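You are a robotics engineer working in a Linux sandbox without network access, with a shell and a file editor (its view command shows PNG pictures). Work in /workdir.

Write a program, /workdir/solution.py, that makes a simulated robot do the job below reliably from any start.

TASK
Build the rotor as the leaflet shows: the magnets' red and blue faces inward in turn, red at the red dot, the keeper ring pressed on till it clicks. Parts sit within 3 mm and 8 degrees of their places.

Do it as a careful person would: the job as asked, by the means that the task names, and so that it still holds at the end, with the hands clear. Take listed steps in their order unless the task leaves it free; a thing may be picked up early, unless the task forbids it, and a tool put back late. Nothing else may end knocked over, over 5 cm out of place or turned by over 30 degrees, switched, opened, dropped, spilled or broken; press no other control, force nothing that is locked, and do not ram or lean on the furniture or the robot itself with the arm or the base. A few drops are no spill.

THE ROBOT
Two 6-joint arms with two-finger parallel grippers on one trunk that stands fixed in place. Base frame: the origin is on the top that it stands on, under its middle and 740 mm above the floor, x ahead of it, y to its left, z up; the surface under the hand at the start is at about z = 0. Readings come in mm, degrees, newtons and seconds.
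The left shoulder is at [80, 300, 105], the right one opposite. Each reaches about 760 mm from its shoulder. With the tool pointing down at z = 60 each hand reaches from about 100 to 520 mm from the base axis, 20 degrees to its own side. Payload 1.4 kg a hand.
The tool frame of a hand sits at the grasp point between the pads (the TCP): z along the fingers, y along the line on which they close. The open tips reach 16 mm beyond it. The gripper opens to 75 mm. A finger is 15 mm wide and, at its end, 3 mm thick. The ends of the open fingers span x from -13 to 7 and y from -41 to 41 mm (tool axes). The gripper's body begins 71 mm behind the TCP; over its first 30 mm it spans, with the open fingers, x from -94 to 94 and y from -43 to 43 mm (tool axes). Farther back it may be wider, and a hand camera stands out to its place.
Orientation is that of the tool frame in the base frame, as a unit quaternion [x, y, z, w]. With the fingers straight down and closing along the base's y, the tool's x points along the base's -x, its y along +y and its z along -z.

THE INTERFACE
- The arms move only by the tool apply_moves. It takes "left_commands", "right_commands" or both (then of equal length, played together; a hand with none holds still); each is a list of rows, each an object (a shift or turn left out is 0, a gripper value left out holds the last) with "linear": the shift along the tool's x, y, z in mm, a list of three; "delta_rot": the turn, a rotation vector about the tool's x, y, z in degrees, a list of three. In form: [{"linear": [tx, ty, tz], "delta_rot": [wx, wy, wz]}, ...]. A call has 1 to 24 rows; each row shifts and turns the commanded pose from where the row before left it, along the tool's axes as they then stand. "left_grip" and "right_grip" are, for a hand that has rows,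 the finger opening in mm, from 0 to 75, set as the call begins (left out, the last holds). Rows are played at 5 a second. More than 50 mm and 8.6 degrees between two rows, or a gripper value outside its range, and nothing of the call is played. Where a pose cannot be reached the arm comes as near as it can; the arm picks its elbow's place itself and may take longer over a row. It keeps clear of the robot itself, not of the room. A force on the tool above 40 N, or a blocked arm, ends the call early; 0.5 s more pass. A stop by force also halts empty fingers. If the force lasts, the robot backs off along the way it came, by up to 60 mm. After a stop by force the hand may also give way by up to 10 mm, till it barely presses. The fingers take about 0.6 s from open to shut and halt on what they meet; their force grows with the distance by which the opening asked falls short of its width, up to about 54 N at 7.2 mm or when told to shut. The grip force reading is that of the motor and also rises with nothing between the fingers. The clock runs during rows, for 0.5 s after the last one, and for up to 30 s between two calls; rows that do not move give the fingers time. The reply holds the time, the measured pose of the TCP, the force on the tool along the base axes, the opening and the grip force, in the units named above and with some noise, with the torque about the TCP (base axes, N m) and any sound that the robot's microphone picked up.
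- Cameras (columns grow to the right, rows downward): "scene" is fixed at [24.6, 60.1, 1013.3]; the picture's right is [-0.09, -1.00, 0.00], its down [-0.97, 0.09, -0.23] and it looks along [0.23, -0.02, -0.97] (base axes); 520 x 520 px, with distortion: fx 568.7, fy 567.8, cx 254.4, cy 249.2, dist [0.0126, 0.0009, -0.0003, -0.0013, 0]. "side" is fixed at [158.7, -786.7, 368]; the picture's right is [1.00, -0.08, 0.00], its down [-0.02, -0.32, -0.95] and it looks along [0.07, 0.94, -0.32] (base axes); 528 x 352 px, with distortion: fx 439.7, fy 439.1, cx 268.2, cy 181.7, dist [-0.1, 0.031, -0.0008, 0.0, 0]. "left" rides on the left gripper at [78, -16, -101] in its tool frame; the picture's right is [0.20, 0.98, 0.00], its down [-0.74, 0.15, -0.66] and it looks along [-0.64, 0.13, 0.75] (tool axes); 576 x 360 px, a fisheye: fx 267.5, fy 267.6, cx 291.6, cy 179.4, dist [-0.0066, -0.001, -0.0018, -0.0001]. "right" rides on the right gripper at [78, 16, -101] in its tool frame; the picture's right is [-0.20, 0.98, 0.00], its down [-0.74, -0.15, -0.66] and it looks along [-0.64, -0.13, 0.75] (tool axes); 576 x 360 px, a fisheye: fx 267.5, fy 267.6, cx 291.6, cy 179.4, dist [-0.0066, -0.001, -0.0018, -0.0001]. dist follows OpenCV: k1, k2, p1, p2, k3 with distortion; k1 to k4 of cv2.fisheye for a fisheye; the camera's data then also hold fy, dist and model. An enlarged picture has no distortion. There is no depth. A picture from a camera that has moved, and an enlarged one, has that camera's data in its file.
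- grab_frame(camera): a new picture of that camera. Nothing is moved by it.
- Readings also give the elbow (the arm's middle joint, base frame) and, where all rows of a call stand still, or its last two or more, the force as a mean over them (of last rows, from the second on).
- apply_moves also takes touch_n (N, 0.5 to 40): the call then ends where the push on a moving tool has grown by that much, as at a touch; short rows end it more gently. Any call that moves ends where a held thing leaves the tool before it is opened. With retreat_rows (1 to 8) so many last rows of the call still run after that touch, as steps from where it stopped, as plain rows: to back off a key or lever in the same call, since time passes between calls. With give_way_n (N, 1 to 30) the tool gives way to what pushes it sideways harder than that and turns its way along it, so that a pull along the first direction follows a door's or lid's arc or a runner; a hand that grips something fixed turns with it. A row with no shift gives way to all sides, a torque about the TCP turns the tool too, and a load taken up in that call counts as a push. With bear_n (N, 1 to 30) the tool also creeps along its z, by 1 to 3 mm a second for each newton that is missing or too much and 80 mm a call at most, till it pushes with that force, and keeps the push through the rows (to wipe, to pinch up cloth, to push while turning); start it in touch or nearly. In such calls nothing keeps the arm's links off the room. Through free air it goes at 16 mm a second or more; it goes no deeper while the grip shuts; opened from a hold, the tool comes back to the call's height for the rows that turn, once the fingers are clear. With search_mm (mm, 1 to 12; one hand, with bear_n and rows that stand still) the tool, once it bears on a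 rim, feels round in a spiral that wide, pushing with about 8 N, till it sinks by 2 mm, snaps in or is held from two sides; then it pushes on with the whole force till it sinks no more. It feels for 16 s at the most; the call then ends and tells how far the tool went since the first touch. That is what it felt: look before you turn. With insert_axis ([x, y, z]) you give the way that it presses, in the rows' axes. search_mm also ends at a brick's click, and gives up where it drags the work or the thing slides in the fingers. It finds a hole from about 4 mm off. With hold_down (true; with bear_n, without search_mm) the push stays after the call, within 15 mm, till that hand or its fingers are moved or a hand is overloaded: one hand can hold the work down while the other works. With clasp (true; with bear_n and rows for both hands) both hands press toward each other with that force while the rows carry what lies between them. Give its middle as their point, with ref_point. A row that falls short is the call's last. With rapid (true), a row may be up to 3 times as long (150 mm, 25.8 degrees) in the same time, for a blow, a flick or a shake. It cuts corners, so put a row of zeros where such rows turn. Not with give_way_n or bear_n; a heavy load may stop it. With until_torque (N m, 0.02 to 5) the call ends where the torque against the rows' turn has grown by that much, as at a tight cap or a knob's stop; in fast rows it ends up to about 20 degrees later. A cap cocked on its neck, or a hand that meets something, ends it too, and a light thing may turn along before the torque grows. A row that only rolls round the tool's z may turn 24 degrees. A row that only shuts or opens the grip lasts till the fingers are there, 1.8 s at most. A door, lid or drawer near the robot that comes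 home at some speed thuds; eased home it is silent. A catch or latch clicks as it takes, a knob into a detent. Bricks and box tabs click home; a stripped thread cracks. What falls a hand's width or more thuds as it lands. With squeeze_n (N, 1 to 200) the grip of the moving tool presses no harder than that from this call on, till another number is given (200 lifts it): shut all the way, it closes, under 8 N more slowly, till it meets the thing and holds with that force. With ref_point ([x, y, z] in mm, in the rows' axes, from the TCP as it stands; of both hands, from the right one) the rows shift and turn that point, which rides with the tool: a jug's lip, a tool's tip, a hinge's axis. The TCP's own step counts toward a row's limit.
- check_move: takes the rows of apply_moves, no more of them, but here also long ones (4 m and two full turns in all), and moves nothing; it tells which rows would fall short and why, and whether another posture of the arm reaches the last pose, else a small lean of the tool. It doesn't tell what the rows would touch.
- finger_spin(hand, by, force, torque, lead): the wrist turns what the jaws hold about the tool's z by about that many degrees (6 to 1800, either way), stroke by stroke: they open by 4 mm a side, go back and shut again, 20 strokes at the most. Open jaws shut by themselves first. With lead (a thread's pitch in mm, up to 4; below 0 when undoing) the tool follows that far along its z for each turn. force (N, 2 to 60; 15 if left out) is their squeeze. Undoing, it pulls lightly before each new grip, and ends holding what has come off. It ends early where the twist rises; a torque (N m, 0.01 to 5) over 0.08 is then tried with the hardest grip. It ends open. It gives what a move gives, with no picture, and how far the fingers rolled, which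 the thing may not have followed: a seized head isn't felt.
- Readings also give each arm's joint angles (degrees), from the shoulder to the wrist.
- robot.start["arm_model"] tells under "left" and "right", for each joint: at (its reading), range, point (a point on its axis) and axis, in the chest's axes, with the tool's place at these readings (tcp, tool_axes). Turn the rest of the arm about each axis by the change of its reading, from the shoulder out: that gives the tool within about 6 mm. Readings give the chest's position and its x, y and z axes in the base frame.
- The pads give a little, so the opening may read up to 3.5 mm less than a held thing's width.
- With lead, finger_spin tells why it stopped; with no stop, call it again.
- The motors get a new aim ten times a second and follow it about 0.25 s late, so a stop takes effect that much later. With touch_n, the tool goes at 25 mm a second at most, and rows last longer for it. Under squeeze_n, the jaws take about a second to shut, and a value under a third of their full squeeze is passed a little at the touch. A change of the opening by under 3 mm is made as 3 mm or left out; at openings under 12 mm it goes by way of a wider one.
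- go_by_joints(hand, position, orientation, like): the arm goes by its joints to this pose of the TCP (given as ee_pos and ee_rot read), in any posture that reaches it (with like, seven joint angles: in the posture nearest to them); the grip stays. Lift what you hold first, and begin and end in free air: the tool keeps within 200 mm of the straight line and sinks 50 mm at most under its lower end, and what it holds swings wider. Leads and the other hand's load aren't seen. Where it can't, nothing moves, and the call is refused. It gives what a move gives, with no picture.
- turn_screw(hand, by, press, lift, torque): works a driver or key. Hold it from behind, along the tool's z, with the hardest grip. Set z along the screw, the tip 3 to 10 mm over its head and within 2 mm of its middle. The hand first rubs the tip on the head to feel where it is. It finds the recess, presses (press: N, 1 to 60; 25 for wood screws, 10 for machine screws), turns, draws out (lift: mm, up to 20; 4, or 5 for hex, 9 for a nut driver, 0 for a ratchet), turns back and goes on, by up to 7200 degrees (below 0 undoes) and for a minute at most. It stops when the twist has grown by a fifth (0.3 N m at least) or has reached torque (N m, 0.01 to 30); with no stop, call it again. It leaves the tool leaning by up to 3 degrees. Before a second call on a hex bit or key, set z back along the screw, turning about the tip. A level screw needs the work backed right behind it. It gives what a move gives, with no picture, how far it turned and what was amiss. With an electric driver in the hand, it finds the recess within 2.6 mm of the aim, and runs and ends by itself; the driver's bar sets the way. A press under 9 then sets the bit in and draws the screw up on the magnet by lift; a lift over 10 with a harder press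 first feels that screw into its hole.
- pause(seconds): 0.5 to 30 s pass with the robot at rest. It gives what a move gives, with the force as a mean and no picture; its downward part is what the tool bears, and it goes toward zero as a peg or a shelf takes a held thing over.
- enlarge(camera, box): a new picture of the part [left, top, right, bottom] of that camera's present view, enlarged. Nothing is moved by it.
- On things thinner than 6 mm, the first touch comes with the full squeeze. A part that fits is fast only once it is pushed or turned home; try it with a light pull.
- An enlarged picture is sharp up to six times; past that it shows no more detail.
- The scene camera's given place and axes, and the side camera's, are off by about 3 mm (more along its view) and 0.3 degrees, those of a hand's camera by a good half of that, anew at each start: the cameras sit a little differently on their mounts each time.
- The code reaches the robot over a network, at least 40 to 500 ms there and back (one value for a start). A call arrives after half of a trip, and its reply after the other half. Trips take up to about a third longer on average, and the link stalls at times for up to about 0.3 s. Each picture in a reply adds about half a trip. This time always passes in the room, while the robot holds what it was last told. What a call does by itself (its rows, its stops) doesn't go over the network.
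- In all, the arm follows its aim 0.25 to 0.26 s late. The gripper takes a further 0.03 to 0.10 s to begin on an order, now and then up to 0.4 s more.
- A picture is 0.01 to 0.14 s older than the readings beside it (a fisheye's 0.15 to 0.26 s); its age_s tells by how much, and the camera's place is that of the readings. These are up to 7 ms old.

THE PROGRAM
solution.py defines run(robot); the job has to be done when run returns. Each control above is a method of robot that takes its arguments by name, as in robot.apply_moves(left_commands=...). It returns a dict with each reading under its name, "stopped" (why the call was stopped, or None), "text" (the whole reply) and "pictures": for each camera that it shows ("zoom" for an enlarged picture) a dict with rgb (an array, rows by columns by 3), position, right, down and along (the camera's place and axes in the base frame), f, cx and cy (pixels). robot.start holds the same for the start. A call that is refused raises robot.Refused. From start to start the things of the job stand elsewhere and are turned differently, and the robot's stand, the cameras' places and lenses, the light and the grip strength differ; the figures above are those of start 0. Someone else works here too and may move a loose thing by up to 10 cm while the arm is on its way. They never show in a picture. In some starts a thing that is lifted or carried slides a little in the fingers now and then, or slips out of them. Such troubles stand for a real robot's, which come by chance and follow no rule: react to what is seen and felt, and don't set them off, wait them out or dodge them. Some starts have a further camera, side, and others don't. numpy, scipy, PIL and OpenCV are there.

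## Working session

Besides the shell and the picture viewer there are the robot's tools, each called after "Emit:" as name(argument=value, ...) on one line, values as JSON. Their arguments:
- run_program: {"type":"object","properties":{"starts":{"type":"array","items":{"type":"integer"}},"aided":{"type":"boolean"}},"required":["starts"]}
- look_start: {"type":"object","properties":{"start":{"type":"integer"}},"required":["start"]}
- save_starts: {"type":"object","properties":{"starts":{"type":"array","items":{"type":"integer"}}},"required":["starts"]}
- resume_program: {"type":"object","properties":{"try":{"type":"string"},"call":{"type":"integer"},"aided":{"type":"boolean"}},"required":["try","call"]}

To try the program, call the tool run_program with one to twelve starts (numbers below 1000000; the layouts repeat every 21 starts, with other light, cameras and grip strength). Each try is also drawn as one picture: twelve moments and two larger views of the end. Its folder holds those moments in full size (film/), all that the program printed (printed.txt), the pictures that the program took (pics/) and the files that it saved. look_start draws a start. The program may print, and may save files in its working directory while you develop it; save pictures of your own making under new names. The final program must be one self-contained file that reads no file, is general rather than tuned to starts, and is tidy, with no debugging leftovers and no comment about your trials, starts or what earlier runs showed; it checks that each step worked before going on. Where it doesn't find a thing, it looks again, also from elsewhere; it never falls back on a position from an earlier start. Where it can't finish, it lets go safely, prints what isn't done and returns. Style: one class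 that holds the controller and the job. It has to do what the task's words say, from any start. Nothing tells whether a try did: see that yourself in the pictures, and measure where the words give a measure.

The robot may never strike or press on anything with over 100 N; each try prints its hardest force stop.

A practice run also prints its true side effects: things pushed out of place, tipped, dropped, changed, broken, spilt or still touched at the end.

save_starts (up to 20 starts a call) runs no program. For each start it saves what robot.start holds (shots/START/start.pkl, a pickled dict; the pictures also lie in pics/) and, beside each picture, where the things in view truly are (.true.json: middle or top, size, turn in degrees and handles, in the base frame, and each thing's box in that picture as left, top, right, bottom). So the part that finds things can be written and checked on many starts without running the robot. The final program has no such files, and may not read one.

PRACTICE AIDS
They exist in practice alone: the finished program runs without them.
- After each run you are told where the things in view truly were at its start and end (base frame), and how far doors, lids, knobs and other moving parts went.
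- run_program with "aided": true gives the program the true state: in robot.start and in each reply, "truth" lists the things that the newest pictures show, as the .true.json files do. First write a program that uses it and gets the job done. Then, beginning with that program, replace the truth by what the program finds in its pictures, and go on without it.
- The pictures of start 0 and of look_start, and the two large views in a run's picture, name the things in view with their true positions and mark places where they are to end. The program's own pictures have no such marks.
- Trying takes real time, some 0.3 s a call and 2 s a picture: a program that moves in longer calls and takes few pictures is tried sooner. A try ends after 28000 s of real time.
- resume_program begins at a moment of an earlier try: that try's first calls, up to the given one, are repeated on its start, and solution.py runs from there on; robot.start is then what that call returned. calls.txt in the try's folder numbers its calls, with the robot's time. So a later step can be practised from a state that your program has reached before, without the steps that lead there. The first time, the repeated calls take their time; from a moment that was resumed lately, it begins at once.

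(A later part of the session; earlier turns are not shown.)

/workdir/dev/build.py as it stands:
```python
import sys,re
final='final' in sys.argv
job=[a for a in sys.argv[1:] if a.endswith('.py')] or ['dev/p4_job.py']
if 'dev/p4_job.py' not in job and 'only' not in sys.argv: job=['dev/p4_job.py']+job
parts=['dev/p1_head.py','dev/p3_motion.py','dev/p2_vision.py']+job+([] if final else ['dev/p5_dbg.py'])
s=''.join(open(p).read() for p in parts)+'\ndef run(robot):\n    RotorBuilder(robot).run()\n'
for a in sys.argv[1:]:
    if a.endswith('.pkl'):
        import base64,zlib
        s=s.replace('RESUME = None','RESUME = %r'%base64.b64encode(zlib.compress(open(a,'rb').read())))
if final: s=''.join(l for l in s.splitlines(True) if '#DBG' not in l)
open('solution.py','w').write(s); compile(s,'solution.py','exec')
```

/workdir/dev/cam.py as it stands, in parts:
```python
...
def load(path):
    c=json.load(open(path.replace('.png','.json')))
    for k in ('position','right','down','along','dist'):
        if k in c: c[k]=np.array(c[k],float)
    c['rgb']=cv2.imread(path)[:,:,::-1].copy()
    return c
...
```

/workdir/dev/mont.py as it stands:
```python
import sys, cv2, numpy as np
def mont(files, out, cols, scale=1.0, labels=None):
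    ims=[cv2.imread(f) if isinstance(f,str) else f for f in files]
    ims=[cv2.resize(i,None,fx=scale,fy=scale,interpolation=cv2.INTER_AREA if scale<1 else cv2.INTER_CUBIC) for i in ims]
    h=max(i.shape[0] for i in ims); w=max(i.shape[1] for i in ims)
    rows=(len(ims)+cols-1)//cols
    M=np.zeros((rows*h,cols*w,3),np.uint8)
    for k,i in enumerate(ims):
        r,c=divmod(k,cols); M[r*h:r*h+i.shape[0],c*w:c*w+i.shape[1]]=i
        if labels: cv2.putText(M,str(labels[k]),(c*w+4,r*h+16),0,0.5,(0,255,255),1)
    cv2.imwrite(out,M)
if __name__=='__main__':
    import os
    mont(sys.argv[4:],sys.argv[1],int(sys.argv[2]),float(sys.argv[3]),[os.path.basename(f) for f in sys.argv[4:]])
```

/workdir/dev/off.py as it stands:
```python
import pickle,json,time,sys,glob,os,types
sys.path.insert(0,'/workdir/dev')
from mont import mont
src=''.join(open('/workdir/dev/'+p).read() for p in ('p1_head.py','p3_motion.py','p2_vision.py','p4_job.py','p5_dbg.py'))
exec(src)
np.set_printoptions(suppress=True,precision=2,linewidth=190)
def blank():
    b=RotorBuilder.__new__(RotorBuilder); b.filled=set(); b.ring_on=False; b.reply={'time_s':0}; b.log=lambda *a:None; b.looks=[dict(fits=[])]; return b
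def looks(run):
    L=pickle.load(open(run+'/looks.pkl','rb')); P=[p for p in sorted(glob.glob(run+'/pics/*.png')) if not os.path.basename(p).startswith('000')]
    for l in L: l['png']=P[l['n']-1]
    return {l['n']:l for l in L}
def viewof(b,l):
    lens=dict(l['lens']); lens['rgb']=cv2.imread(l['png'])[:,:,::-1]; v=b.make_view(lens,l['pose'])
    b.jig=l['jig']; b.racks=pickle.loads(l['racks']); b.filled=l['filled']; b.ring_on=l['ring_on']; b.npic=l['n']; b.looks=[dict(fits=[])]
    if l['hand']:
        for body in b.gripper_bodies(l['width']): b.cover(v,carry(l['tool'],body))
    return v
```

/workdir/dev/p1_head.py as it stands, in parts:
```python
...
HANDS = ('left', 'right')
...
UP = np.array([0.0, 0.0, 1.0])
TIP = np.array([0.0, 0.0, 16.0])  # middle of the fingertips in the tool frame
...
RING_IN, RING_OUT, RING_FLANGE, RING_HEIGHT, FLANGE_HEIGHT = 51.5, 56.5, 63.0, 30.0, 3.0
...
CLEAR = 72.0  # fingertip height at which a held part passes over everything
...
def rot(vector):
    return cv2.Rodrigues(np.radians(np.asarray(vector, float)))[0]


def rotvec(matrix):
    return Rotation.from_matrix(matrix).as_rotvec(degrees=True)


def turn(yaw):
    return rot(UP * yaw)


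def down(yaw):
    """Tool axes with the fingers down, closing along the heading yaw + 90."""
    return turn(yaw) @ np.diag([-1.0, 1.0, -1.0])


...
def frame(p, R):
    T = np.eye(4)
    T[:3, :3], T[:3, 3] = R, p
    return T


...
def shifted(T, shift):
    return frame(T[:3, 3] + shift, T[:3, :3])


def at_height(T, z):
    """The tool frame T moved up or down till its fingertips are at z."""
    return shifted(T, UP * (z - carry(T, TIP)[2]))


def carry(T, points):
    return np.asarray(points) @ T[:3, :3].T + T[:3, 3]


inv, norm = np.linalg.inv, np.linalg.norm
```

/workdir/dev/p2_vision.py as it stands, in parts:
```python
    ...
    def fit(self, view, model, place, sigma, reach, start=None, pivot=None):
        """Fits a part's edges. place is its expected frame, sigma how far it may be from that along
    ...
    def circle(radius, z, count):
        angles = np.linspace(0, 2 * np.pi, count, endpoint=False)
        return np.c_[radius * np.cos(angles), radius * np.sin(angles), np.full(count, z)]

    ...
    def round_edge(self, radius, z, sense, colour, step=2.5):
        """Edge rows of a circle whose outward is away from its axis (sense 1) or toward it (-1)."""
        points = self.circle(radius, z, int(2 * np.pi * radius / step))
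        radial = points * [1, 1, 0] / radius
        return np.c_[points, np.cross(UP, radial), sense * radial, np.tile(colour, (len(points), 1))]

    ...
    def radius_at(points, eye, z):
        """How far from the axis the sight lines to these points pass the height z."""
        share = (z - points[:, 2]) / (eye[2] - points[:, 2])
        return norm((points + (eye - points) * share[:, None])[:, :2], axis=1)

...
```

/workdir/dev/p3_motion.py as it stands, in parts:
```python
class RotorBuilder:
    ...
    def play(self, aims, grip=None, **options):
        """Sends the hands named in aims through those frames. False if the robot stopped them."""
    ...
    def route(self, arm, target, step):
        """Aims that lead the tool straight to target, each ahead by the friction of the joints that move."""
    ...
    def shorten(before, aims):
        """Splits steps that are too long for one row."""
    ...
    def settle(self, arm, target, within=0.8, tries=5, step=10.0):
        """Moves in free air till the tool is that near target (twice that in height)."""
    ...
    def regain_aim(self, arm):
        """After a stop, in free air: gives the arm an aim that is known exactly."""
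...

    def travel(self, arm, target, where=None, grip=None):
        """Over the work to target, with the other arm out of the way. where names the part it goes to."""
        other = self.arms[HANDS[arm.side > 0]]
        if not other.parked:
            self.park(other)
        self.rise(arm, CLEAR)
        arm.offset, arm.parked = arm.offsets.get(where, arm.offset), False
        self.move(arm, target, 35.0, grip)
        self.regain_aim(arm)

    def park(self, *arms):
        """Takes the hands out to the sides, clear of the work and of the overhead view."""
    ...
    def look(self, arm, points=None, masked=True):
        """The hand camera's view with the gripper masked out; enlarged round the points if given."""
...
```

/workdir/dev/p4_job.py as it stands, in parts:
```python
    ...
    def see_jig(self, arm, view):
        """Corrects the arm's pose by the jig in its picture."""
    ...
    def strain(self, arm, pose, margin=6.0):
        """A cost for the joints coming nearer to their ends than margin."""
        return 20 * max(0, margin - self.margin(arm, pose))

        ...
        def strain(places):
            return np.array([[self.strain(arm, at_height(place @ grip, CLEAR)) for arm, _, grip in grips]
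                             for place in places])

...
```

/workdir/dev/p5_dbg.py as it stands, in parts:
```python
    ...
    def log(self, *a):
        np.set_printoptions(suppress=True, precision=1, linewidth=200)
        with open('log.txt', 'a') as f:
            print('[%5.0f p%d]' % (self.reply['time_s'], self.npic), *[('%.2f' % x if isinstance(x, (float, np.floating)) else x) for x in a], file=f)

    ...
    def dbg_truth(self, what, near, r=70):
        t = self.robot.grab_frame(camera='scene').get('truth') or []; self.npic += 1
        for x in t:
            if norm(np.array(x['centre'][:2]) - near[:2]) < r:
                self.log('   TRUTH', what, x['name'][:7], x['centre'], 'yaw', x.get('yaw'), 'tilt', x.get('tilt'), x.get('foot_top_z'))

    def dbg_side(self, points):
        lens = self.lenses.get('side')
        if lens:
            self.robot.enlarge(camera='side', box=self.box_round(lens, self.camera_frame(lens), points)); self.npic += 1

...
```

Emit:
resume_program(try="014_start0", call=359, aided=true)

```text
start 0: the program ran to its end; ended at 672 s after 37 calls; force stops 0; side effects: none; picture: runs/015_start0/film.png
truly, at the start (base frame, mm): steel rotor ring middle [379.0, 299.0, 15.0], turned 144.0 degrees; rotor magnet middle [235.0, 335.0, 20.0], turned -90.0 degrees; rotor magnet middle [235.0, 295.0, 20.0], turned -90.0 degrees; rotor magnet middle [235.0, 255.0, 20.0], turned 90.0 degrees; rotor magnet middle [235.0, 215.0, 20.0], turned -90.0 degrees; rotor magnet middle [235.0, 175.0, 20.0], turned 90.0 degrees; rotor magnet middle [235.0, -115.0, 20.0], turned 90.0 degrees; rotor magnet middle [235.0, -155.0, 20.0], turned 90.0 degrees; rotor magnet middle [235.0, -195.0, 20.0], turned -90.0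 degrees; rotor magnet middle [235.0, -235.0, 20.0], turned 90.0 degrees; rotor magnet middle [235.0, -275.0, 20.0], turned -90.0 degrees; keeper ring middle [363.0, -204.0, 6.0], turned 174.0 degrees; leaflet middle [576.0, -59.0, 133.0], turned -98.0 degrees
truly, at the end (base frame, mm): steel rotor ring middle [320.0, 30.0, 25.0], turned 101.0 degrees; rotor magnet middle [334.0, -15.0, 25.0], turned -162.0 degrees; rotor magnet middle [306.0, 75.0, 25.0], turned -163.0 degrees; rotor magnet middle [334.0, 75.0, 25.0], turned -18.0 degrees; rotor magnet middle [358.0, 58.0, 25.0], turned 126.0 degrees; rotor magnet middle [367.0, 30.0, 25.0], turned -90.0 degrees; rotor magnet middle [358.0, 2.0, 25.0], turned 54.0 degrees; rotor magnet middle [282.0, 58.0, 25.0], turned 54.0 degrees; rotor magnet middle [305.0, -15.0, 25.0], turned -18.0 degrees; rotor magnet middle [281.0, 2.0, 25.0], turned 126.0 degrees; rotor magnet middle [273.0, 30.0, 25.0], turned -90.0 degrees; keeper ring middle [380.0, 26.0, 31.0], turned 177.0 degrees; leaflet middle [576.0, -59.0, 133.0], turned -98.0 degrees
```

```bash
cd /workdir; grep -v "steel\|settle" runs/015_start0/log.txt | cut -c1-330 | sed 's/  */ /g'; cd runs/015_start0; ls pics | grep zoom.png; python3 ../../dev/mont.py ../../dev/m.png 2 1 pics/*zoom.png
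```

```text
[ 604 p0] mv r 2 tip [283.4 1.3 66.8] tilt [ 0.3 -0.4] yaw -54.1 w 0.00 F [0.2, 1.2, 1.0] 
[ 604 p1] fit [ 1.4 -1.2 -0.3 0. 0. -0.2] q 0.97 n 160
[ 604 p1] register [-1.4 1.2 0.3] [-0. -0. 0.2]
[ 606 p1] mv r 3 tip [281.7 0.7 52.8] tilt [ 0.3 -0.2] yaw -54.0 w 0.00 F [-1.0, 0.5, 1.0] 
[ 608 p1] mv r 4 tip [281.2 1. 49. ] tilt [0. 0.1] yaw -54.0 w 0.00 F [2.0, 0.9, 5.3] 
[ 612 p1] mv r 20 tip [281. 1.1 48.5] tilt [ 0.4 -0.4] yaw -54.0 w 0.00 F [1.5, 0.9, 8.8] 
[ 612 p1] BEAR 8 0.9, 8.8] | right_mean force: [1.69, 0.56, 9.25] | right_moment: [0.0, -0.05, -0.04] | right_gripper_width: 0.0 | right_gripper_force: 41.8 | right_joint angles: [44.8, 21.2, 0.0, 93.7, 67.4, 87.5, 99.8] | right_elbow: [142.0, -218.9, 351.0] | right joints allow a turn about the tool's z of: [10.0, -230.0] | c
[ 612 p2] TRUTH keeper low keeper [320.0, 30.0, 42.0] yaw -168.00 tilt 2 [33.0, 51.0]
[ 618 p2] mv r 20 tip [280.3 2.2 47.6] tilt [ 1.8 -1. ] yaw -53.7 w 0.00 F [0.4, -2.4, 18.0] 
[ 618 p2] BEAR 16 
[ 618 p3] TRUTH keeper low keeper [320.0, 30.0, 42.0] yaw -168.00 tilt 2 [33.0, 51.0]
[ 624 p3] mv r 20 tip [280. 2.6 46.9] tilt [ 2.8 -1.3] yaw -53.9 w 0.00 F [-0.5, -5.1, 23.7] 
[ 624 p3] BEAR 24 
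[ 624 p4] TRUTH keeper low keeper [320.0, 30.0, 42.0] yaw -168.00 tilt 2 [33.0, 50.0]
[ 629 p4] mv r 20 tip [278.6 1.1 41.5] tilt [ 2.9 -1. ] yaw -53.9 w 0.00 F [-1.4, -6.5, 29.2] 
[ 629 p4] BEAR 30 
[ 629 p5] TRUTH keeper low keeper [320.0, 30.0, 41.0] yaw -168.00 tilt 1 [34.0, 49.0]
[ 632 p6] mv r 5 tip [280.1 2.1 47.7] tilt [ 3.2 -1.2] yaw -53.8 w 0.00 F [-2.8, -6.4, 11.9] 
[ 634 p6] mv r 4 tip [278. 2.2 55.9] tilt [ 1.8 -1.4] yaw -54.1 w 0.00 F [-2.4, -3.0, -1.2] 
[ 636 p6] mv r 3 tip [278.8 1. 71.1] tilt [ 2.2 -1.2] yaw -53.7 w 0.00 F [-1.2, 0.2, -0.7] 
[ 637 p7] TRUTH keeper free keeper [319.0, 30.0, 41.0] yaw -168.00 tilt 0 [35.0, 47.0]
[ 642 p7] mv r 19 tip [358.9 -3.1 67.4] tilt [ 0.2 -0.4] yaw 44.9 w 0.00 F [-3.0, -3.8, -1.1] 
[ 643 p8] fit [-2.1 0.3 2.4 0.1 0. 0.2] q 0.40 n 163
[ 645 p8] mv r 3 tip [368.6 -0.8 55.6] tilt [ 0.2 -0.4] yaw 53.8 w 0.00 F [-1.3, -1.3, -0.5] 
[ 646 p8] mv r 2 tip [367.8 -0.6 53.5] tilt [-0.1 0.1] yaw 54.1 w 0.00 F [-0.1, -0.1, -0.2] 
[ 648 p8] mv r 2 tip [368.6 -0. 52.7] tilt [ 0.1 -0.2] yaw 54.0 w 0.00 F [3.4, 1.8, 0.6] 
[ 649 p8] mv r 2 tip [367.3 -0.9 53.4] tilt [-0.2 0.2] yaw 54.0 w 0.00 F [-6.0, -5.6, -2.3] 
[ 650 p8] mv r 2 tip [367.9 -0.6 53.8] tilt [ 0. -0.1] yaw 54.0 w 0.00 F [1.2, -0.2, -1.0] 
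[ 652 p8] mv r 4 tip [368.3 0.2 51.1] tilt [ 0.3 -0.3] yaw 53.9 w 0.00 F [5.4, 5.3, 3.9] 
[ 657 p8] mv r 20 tip [379.6 -2.9 14. ] tilt [ 0.2 -4.8] yaw 54.1 w 0.00 F [5.6, 2.0, 13.8] 
[ 657 p8] BEAR 16 
[ 662 p9] mv r 20 tip [377.6 -3.5 10.9] tilt [ 1.3 -5.9] yaw 54.2 w 0.00 F [3.0, -1.1, 30.1] 
[ 662 p9] BEAR 30 
[ 666 p11] mv r 8 tip [379.7 -2.8 14.1] tilt [ 0.1 -4.7] yaw 54.1 w 0.00 F [-1.9, -4.7, 7.2] 
[ 669 p11] mv r 7 tip [368.6 3.4 51.9] tilt [ 1.4 -2.5] yaw 53.9 w 0.00 F [3.0, 2.5, 0.8] 
[ 670 p11] mv r 4 tip [373.7 -0.8 76.6] tilt [ 2.4 -5.2] yaw 54.0 w 0.00 F [0.2, 0.6, -1.0] 
421_zoom.png
440_zoom.png
```

View /workdir/dev/m.png

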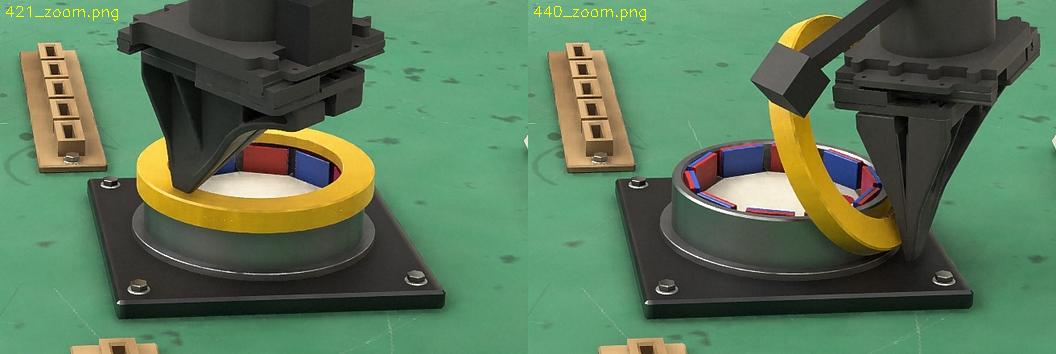

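```bash
cd /workdir; python3 - <<'E'
p='dev/p3_motion.py'; s=open(p).read()
s=s.replace('''    def travel(self, arm, target, where=None, grip=None):
        """Over the work to target, with the other arm out of the way. where names the part it goes to."""
        other = self.arms[HANDS[arm.side > 0]]
        if not other.parked:
            self.park(other)
''','''    def travel(self, arm, target, where=None, grip=None, alone=True):
        """Over the work to target; alone, the other arm makes way. where names the part it goes to."""
        if alone:
            self.park(self.arms[HANDS[arm.side > 0]])
''')
open(p,'w').write(s)
E
cat > dev/x3.py <<'E'

    def plan_press(self):
        """Tool frames that put the shut fingers on opposite sides of the keeper, leaning away from each other."""
        options = []
        for bearing in range(50, 131, 10):
            cost, poses = abs(bearing - 90) / 5, {}
            for hand, arm in self.arms.items():
                out = turn(bearing)[:, 0] * arm.side
                ways = []
                for yaw in (bearing - 90, bearing + 90):
                    for lean in (12, 17, 22, 27):
                        R = rot(np.cross(UP, out) * lean) @ down(yaw)
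                        pose = frame(self.jig[:3, 3] + out * 48.5 + UP * 47 - R @ TIP, R)
                        ways.append((self.strain(arm, at_height(pose, CLEAR), 8) + lean, pose))
                way = min(ways, key=lambda way: way[0])
                cost, poses[hand] = cost + way[0], way[1]
            options.append((cost, poses, bearing))
        self.log('plan press', *min(options, key=lambda option: option[0])[::2])
        return min(options, key=lambda option: option[0])[1]

    def see_keeper_on_jig(self, arm):
        view = self.look(arm)
        place = shifted(self.jig, UP * 35)
        ok = self.see_jig(arm, view)
        view = self.look(arm)
        seen, quality = self.fit(view, self.keeper_edges, place, [0.5, 0.5, 4, 2, 2, 0.01], 5)
        self.log('KEEPER', ok, quality, seen[:3, 3] - self.jig[:3, 3], rotvec(seen[:3, :3]))

    def run(self):
        poses = self.plan_press()
        self.park(*self.arms.values())
        for hand, arm in self.arms.items():
            self.travel(arm, at_height(poses[hand], CLEAR), 'jig', 0, alone=False)
            self.see_keeper_on_jig(arm)
            self.settle(arm, shifted(poses[hand], UP * 8), 1.5)
            self.see_keeper_on_jig(arm)
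            self.settle(arm, shifted(poses[hand], UP * 6), 1.2)
        self.dbg_side(carry(self.jig, self.circle(160, 100, 8)))
        self.play({hand: self.route(arm, poses[hand], 3)[-2:] for hand, arm in self.arms.items()})
        for f in (5, 8, 11, 14, 18):
            self.play({hand: [arm.aim] * 15 for hand, arm in self.arms.items()}, bear_n=f)
            self.log('BEAR', f, [k for k in self.reply if not k.startswith(('left', 'right'))])
            self.dbg_truth('keeper low', self.jig[:3, 3], 20)
        self.dbg_side(carry(self.jig, self.circle(70, 40, 8)))
        for k in range(3):
            self.play({hand: self.shorten(arm.aim, [shifted(arm.aim, -arm.aim[:3, 2] * 5 * j) for j in (1, 2, 3, 4)]) for hand, arm in self.arms.items()})
        for hand, arm in self.arms.items():
            self.regain_aim(arm)
            self.settle(arm, at_height(poses[hand], CLEAR), 2)
            self.see_keeper_on_jig(arm)
        self.park(*self.arms.values())
        self.dbg_truth('keeper free', self.jig[:3, 3], 20)
E
python3 dev/build.py dev/x3.py runs/014_start0/state_laid_359.pkl
```

```text
(no output)
```

Emit:
resume_program(try="014_start0", call=359, aided=true)

```text
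start 0: the program ran to its end; ended at 681 s after 44 calls; force stops 0; side effects: none; picture: runs/016_start0/film.png
truly, at the start (base frame, mm): steel rotor ring middle [379.0, 299.0, 15.0], turned 144.0 degrees; rotor magnet middle [235.0, 335.0, 20.0], turned -90.0 degrees; rotor magnet middle [235.0, 295.0, 20.0], turned -90.0 degrees; rotor magnet middle [235.0, 255.0, 20.0], turned 90.0 degrees; rotor magnet middle [235.0, 215.0, 20.0], turned -90.0 degrees; rotor magnet middle [235.0, 175.0, 20.0], turned 90.0 degrees; rotor magnet middle [235.0, -115.0, 20.0], turned 90.0 degrees; rotor magnet middle [235.0, -155.0, 20.0], turned 90.0 degrees; rotor magnet middle [235.0, -195.0, 20.0], turned -90.0 degrees; rotor magnet middle [235.0, -235.0, 20.0], turned 90.0 degrees; rotor magnet middle [235.0, -275.0, 20.0], turned -90.0 degrees; keeper ring middle [363.0, -204.0, 6.0], turned 174.0 degrees; leaflet middle [576.0, -59.0, 133.0], turned -98.0 degrees
truly, at the end (base frame, mm): steel rotor ring middle [320.0, 30.0, 25.0], turned 101.0 degrees; rotor magnet middle [334.0, -15.0, 25.0], turned -162.0 degrees; rotor magnet middle [306.0, 75.0, 25.0], turned -163.0 degrees; rotor magnet middle [334.0, 75.0, 25.0], turned -18.0 degrees; rotor magnet middle [358.0, 58.0, 25.0], turned 126.0 degrees; rotor magnet middle [367.0, 30.0, 25.0], turned -90.0 degrees; rotor magnet middle [358.0, 2.0, 25.0], turned 54.0 degrees; rotor magnet middle [282.0, 58.0, 25.0], turned 54.0 degrees; rotor magnet middle [305.0, -15.0, 25.0], turned -17.0 degrees; rotor magnet middle [281.0, 2.0, 25.0], turned 126.0 degrees; keeper ring middle [320.0, 30.0, 40.0], turned -167.0 degrees; long axle middle [235.0, -965.0, 101.0], turned -90.0 degrees
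```

```bash
cd /workdir; grep -v "steel\|settle\|register" runs/016_start0/log.txt | cut -c1-230 | sed 's/  */ /g'; cd runs/016_start0; python3 ../../dev/mont.py ../../dev/m.png 2 1 pics/*zoom.png
```

```text
[ 601 p0] plan press 24.00 90
[ 608 p0] mv r 33 tip [ 255. -389.8 116.5] tilt [-0.4 0.6] yaw -47.3 w 30.00 F [-1.5, 2.4, -2.8] 
[ 611 p0] mv r 33 tip [ 247.1 -520.3 132.1] tilt [-0.7 0.6] yaw -45.1 w 30.00 F [-0.2, 2.8, -0.9] 
[ 616 p0] mv l 22 tip [322.5 79.6 72.6] tilt [-11.9 0.2] yaw 0.1 w 0.00 F [-3.5, 2.3, -1.2] 
[ 616 p1] fit [-0.9 0.2 -2.4 0.2 0. -0.1] q 0.99 n 138
[ 616 p2] fit [-0.1 0.1 -0.4 -0.3 -0.1 0. ] q 0.98 n 246
[ 616 p2] KEEPER True 0.98 [-0.1 0.1 34.6] [-0.3 -0.1 -0. ]
[ 619 p2] mv l 4 tip [325.7 80.5 56. ] tilt [-11.8 -0. ] yaw 0.1 w 0.00 F [-0.1, -0.2, 1.6] 
[ 619 p3] fit [ 1. 1.2 0.2 0.1 -0.2 0.1] q 0.98 n 136
[ 619 p4] fit [-0.1 0.1 -0.6 -0.4 0. 0. ] q 0.95 n 237
[ 619 p4] KEEPER True 0.95 [-0.1 0.1 34.4] [-0.4 0. -0. ]
[ 622 p4] mv l 2 tip [324.6 79.7 53.5] tilt [-11.9 0.1] yaw -0.0 w 0.00 F [0.8, -1.1, 0.3] 
[ 628 p4] mv r 24 tip [323.6 -16.9 70.8] tilt [12. -0.1] yaw -0.2 w 0.00 F [-2.3, -2.0, -1.5] 
[ 628 p5] fit [-1.1 3.3 0.2 0.2 0.1 0.1] q 0.97 n 129
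[ 628 p6] fit [-0.1 0.1 0.1 0.1 0.3 0. ] q 0.92 n 250
[ 628 p6] KEEPER True 0.92 [-0.1 0.1 35.1] [ 0.1 0.3 -0. ]
[ 631 p6] mv r 3 tip [325.1 -16.7 56.1] tilt [12.4 -0.2] yaw -0.0 w 0.00 F [1.4, 0.2, 1.0] 
[ 631 p7] fit [-0.2 0.1 0.3 0.1 -0.1 0.1] q 0.97 n 133
[ 631 p8] fit [-0.1 0.1 0.1 0.1 0.6 0. ] q 0.90 n 239
[ 631 p8] KEEPER True 0.90 [-0.1 0.1 35.1] [ 0.1 0.6 -0. ]
[ 633 p8] mv r 2 tip [325. -16.1 52.5] tilt [11.9 -0.2] yaw -0.0 w 0.00 F [0.4, -0.1, 1.8] 
[ 635 p8] mv r 2 tip [323.3 -18.9 53. ] tilt [12.1 0.3] yaw -0.2 w 0.00 F [1.3, 1.6, -0.1] 
[ 636 p8] mv r 2 tip [323.7 -17. 52.8] tilt [11.9 0.1] yaw 0.0 w 0.00 F [-2.9, -2.2, -0.1] 
[ 638 p9] mv l 2 tip [325. 78.1 48.8] tilt [-12.4 0. ] yaw -0.1 w 0.00 F [0.9, 0.3, 1.0] 
[ 638 p9] mv r 2 tip [327. -16.3 49.3] tilt [12.4 -0.6] yaw -0.1 w 0.00 F [0.5, 0.3, 4.3] 
[ 642 p9] mv l 15 tip [325.2 78. 48.1] tilt [-12.5 -0. ] yaw -0.0 w 0.00 F [1.2, 1.6, 7.0] 
[ 642 p9] mv r 15 tip [326.3 -15.7 49.1] tilt [12.5 -0.6] yaw -0.1 w 0.00 F [1.9, 0.7, 7.2] 
[ 642 p9] BEAR 5 ['stopped', 'text', 'time_s', 'chest position', 'chest axes', 'truth', 'pictures']
[ 642 p10] TRUTH keeper low keeper [320.0, 30.0, 41.0] yaw -167.00 tilt 0 [35.0, 47.0]
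[ 646 p10] mv l 15 tip [324.4 77.2 46.6] tilt [-12.6 0. ] yaw -0.1 w 0.00 F [0.9, 1.6, 10.5] 
[ 646 p10] mv r 15 tip [325.9 -15.3 47.8] tilt [12.6 -0.4] yaw 0.1 w 0.00 F [2.2, -0.3, 9.8] 
[ 646 p10] BEAR 8 ['stopped', 'text', 'time_s', 'chest position', 'chest axes', 'heard', 'truth', 'pictures']
[ 646 p11] TRUTH keeper low keeper [320.0, 30.0, 40.0] yaw -167.00 tilt 0 [34.0, 46.0]
[ 651 p11] mv l 15 tip [324.3 77. 46.3] tilt [-12.6 0. ] yaw -0.1 w 0.00 F [1.9, 1.8, 13.0] 
[ 651 p11] mv r 15 tip [325.4 -14.7 47.6] tilt [12.9 -0.5] yaw 0.1 w 0.00 F [2.5, -2.0, 13.2] 
[ 651 p11] BEAR 11 ['stopped', 'text', 'time_s', 'chest position', 'chest axes', 'truth', 'pictures']
[ 651 p12] TRUTH keeper low keeper [320.0, 30.0, 40.0] yaw -167.00 tilt 0 [34.0, 46.0]
[ 656 p12] mv l 15 tip [324.5 76.9 46.2] tilt [-12.8 0.1] yaw -0.0 w 0.00 F [2.8, 2.1, 16.1] 
[ 656 p12] mv r 15 tip [325. -14.6 47.4] tilt [13. -0.4] yaw -0.0 w 0.00 F [2.1, -1.8, 16.5] 
[ 656 p12] BEAR 14 ['stopped', 'text', 'time_s', 'chest position', 'chest axes', 'truth', 'pictures']
[ 656 p13] TRUTH keeper low keeper [320.0, 30.0, 40.0] yaw -167.00 tilt 0 [34.0, 46.0]
[ 660 p13] mv l 15 tip [324.3 76.8 45.9] tilt [-13.1 -0.1] yaw -0.0 w 0.00 F [2.6, 3.2, 18.7] 
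[ 660 p13] mv r 15 tip [324.8 -14.4 47.1] tilt [13.4 -0.6] yaw -0.1 w 0.00 F [1.9, -4.1, 19.2] 
[ 660 p13] BEAR 18 ['stopped', 'text', 'time_s', 'chest position', 'chest axes', 'truth', 'pictures']
[ 660 p14] TRUTH keeper low keeper [320.0, 30.0, 40.0] yaw -167.00 tilt 0 [34.0, 46.0]
[ 663 p15] mv l 4 tip [324.3 77.1 47. ] tilt [-13.1 -0.1] yaw -0.0 w 0.00 F [-0.1, 2.2, 9.1] 
[ 663 p15] mv r 4 tip [325.1 -14.9 47.7] tilt [13.4 -0.6] yaw -0.1 w 0.00 F [-1.2, -4.1, 9.0] 
[ 665 p15] mv l 4 tip [321. 80. 51.6] tilt [-12.5 0.8] yaw 0.1 w 0.00 F [-2.6, 2.1, -1.8] 
[ 665 p15] mv r 4 tip [324.9 -17.2 51.8] tilt [13. -0.2] yaw -0.2 w 0.00 F [-3.6, -1.7, -0.9] 
[ 667 p15] mv l 4 tip [321. 84.2 65.6] tilt [-11.9 1.7] yaw 0.2 w 0.00 F [-0.1, 0.1, -2.6] 
[ 667 p15] mv r 4 tip [323.9 -21.5 63.9] tilt [12.3 0.8] yaw 0.0 w 0.00 F [-2.1, -1.7, -0.5] 
[ 669 p15] mv l 2 tip [324.7 78.3 72.6] tilt [-12. 0.1] yaw 0.2 w 0.00 F [0.6, 0.6, -1.5] 
[ 669 p16] fit [-0.6 -0.7 -0.2 -0.1 0.1 -0.1] q 0.99 n 135
[ 669 p17] fit [-0.2 -0.1 -1.3 -0.1 0. 0. ] q 0.98 n 247
[ 669 p17] KEEPER True 0.98 [-0.2 -0.1 33.7] [-0.1 0. -0. ]
[ 673 p17] mv r 2 tip [323.6 -18.4 70.8] tilt [12. 0.2] yaw 0.0 w 0.00 F [-0.1, -1.7, -1.7] 
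[ 673 p18] fit [ 0.5 -0.3 -0.2 -0.1 -0. -0.1] q 0.98 n 134
[ 673 p19] fit [-0.2 -0.1 -1.2 0.3 0.1 0. ] q 0.94 n 249
[ 673 p19] KEEPER True 0.94 [-0.2 -0.1 33.8] [ 0.3 0.1 -0. ]
[ 680 p19] mv l 24 tip [250.2 520. 134.7] tilt [-0. -0.2] yaw 45.3 w 0.00 F [-1.7, -1.8, -1.3] 
[ 680 p19] mv r 24 tip [ 249.8 -520.9 133.6] tilt [ 0.1 -0. ] yaw -44.7 w 0.00 F [-2.1, 2.5, -1.7] 
[ 680 p20] TRUTH keeper free keeper [320.0, 30.0, 40.0] yaw -167.00 tilt 0 [34.0, 46.0]
```

View /workdir/dev/m.png

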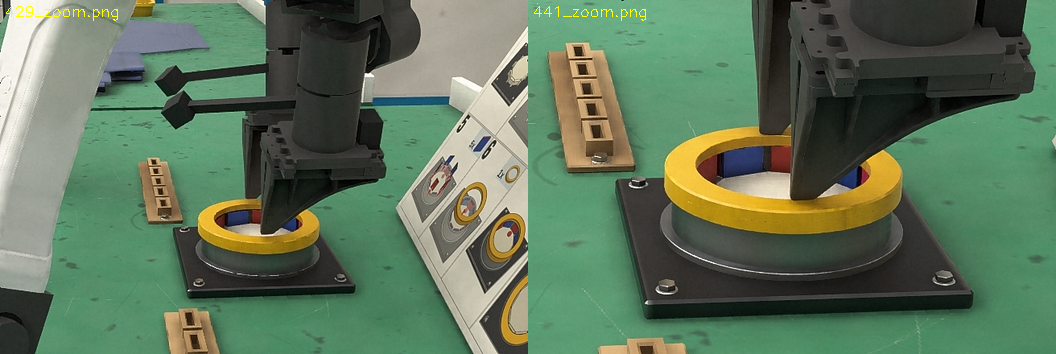

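```bash
cd /workdir; cat > dev/t1.py <<'E'
exec(open('dev/off.py').read())
L=pickle.load(open('runs/015_start0/looks.pkl','rb'))
for l in L:
    if l['hand']: print(l['n'], np.array(l['lens']['position']), (inv(l['tool'])@l['pose'])[:3,3], l['lens'].get('age_s'), l['time'])
E
python3 dev/t1.py; sed -n 420,432p runs/015_start0/calls.txt; tail -22 runs/015_start0/calls.txt | head -12; cat runs/016_start0/printed.txt | head; grep -o '"heard.\{0,200\}' -r runs/016_start0 --include=*.json --include=*.txt | head -3
```

```text
1 [256.5  64.3 185.6] [ 78.09  17.8  -98.91] 0.172 603.5
8 [298.4 -59.8 187.5] [ 78.37  17.92 -99.02] 0.17 642.8
375 635.5 s apply_moves
376 636.7 s go_by_joints
377 637.1 s grab_frame
378 641.6 s apply_moves
379 642.8 s go_by_joints
380 643.2 s grab_frame
381 645.0 s apply_moves
382 646.3 s apply_moves
383 647.6 s apply_moves
384 649.0 s apply_moves
385 650.3 s apply_moves
386 652.0 s apply_moves
```

View /workdir/runs/015_start0/fit_008_0.jpg

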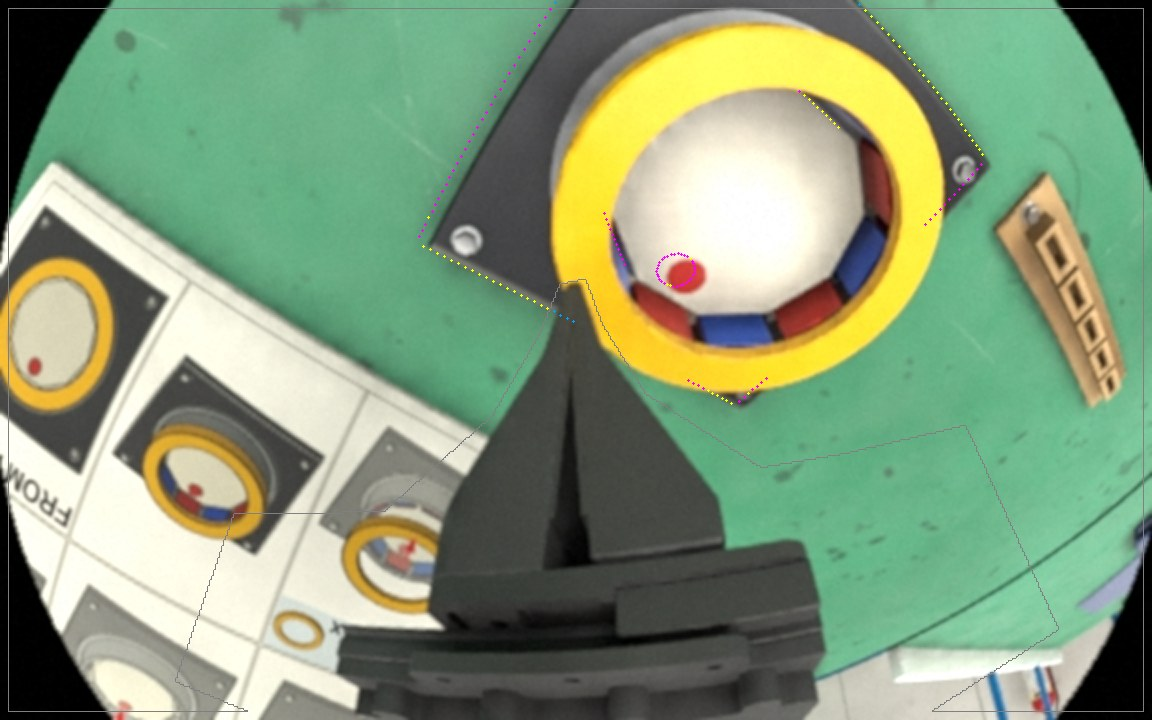

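```bash
cd /workdir; cat > dev/t2.py <<'E'
exec(open('dev/off.py').read())
ims=[]
for r in ('runs/014_start0','runs/014_start12'):
    L=looks(r)
    for n in (11,12,14):
        im=cv2.imread(L[n]['png'])[0:260,170:500]; ims.append(im)
mont(ims,'dev/m.png',3,1.4)
E
python3 dev/t2.py
```

```text
(no output)
```

View /workdir/dev/m.png

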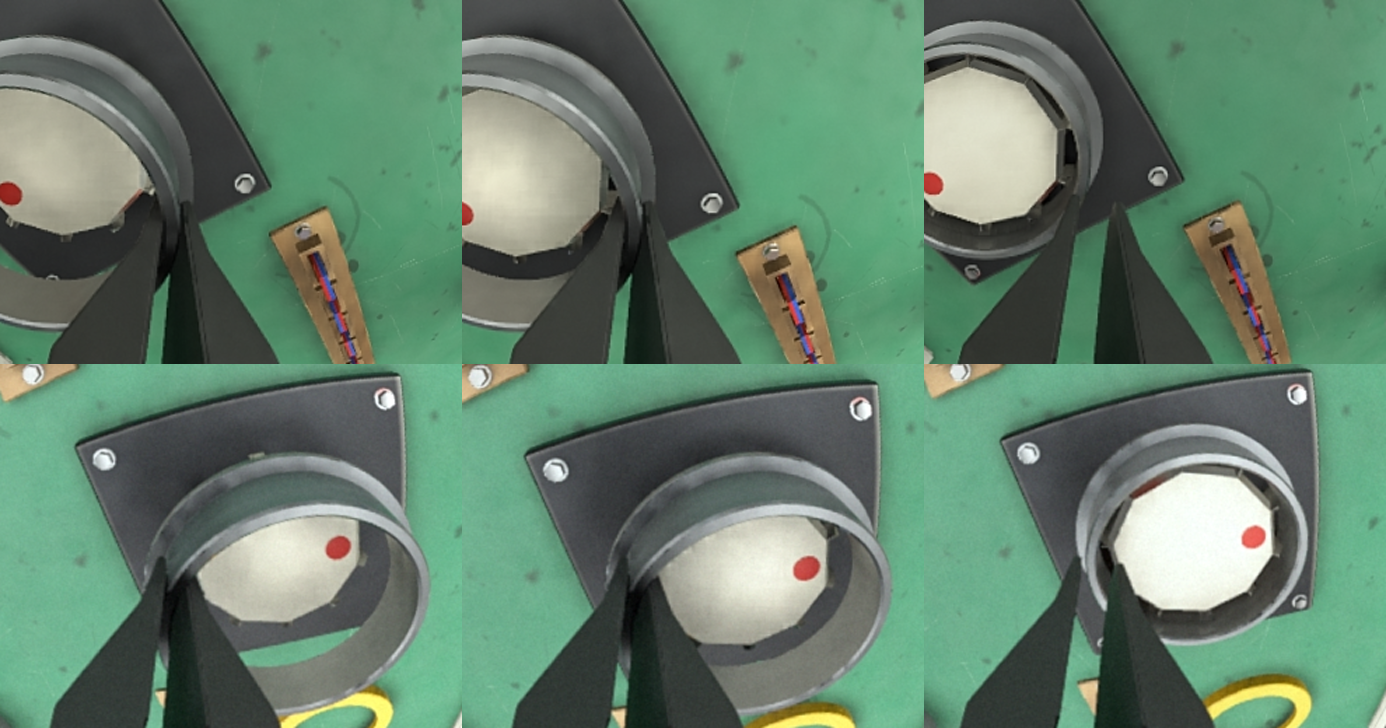

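```bash
cd /workdir; cat > dev/t2.py <<'E'
exec(open('dev/off.py').read())
os.makedirs('/tmp/w',exist_ok=True)
b=blank(); ims=[]
OFF=np.array([-.5,0,-.5])
def ring2(eye):
    rim_in = b.round_edge(RING_IN + 0.4, RING_HEIGHT, -1, OFF)
    rim_out = b.round_edge(RING_OUT - 0.2, RING_HEIGHT, 1, OFF)
    flange = b.round_edge(RING_FLANGE, FLANGE_HEIGHT/2+.5, 1, OFF)
    flange = flange[b.radius_at(flange[:, :3], eye, RING_HEIGHT) > RING_OUT + 1.5]
    return np.vstack([rim_in, rim_out, flange])
rng=np.random.default_rng(0)
for r in ('runs/014_start0','runs/014_start12'):
    L=looks('/workdir/'+r); os.chdir('/tmp/w')
    held=inv(L[10]['tool'])@L[10]['pose']@L[10]['fits'][0][0]
    for n in (8,9,10,11,12,14):
        v=viewof(b,L[n]); l=L[n]
        place=l['pose']@l['fits'][0][0] if n<11 else (l['tool']@held if n<14 else l['pose']@l['fits'][0][0]@frame([0,0,10],np.eye(3)))
        out=[]
        for k in range(5):
            p=place@frame(rng.normal(0,2.,3)*(k<4),rot(rng.normal(0,2,3)*[1,1,0]*(k<4)))
            seen,q=b.fit(v,ring2,p,[4,4,4,5,5,.01],6)
            d=inv(place)@seen; out.append(np.r_[d[:3,3],rotvec(d[:3,:3])[:2],q])
        out=np.array(out); print(r[-7:],n,out[-1],'spread',abs(out-out[-1]).max(0))
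        if n in(8,12,14): ims.append(cv2.imread('fit_%03d_4.jpg'%n)[0:560,200:1050])
mont(ims,'/workdir/dev/m.png',3,.55)
E
python3 dev/t2.py
```

```text
_start0 8 [-0.34 -0.65 -1.43 -0.86  0.55  0.81] spread [0.32 0.41 0.53 0.79 0.89 0.07]
_start0 9 [-0.51 -0.47 -2.14 -0.31 -0.24  0.63] spread [0.3  0.32 0.22 0.49 0.74 0.08]
_start0 10 [-0.33 -0.45 -2.11 -0.22  0.74  0.68] spread [2.81 2.89 4.03 2.91 1.73 0.32]
_start0 11 [ 0.08  0.79  0.33 -0.9   1.03  0.78] spread [1.12 0.48 1.42 1.1  1.1  0.11]
_start0 12 [ 0.14 -0.05  0.43 -0.75  0.93  0.78] spread [0.07 0.08 0.12 0.22 0.19 0.02]
_start0 14 [-0.35  0.09 -1.02 -0.07  1.02  0.77] spread [0.14 0.2  1.63 0.41 0.49 0.03]
start12 8 [-0.45  0.57 -1.04 -0.08  0.68  0.89] spread [0.18 0.29 0.23 0.67 0.67 0.03]
start12 9 [ 0.15 -0.45 -1.49 -1.13  0.15  0.7 ] spread [1.21 1.86 0.71 2.06 1.51 0.09]
start12 10 [-0.97  0.57 -2.29  0.07 -0.14  0.7 ] spread [3.18 2.72 2.86 2.55 2.49 0.37]
start12 11 [ 0.67 -0.59 -1.54 -0.36  0.06  0.72] spread [0.53 1.63 0.63 0.13 0.18 0.22]
start12 12 [ 0.62 -0.24 -1.27 -0.16 -0.    0.68] spread [1.49 0.83 0.98 5.66 1.56 0.26]
start12 14 [-0.06  0.55  0.73 -0.12  0.13  0.92] spread [0.06 0.07 0.1  0.06 0.11 0.01]
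```

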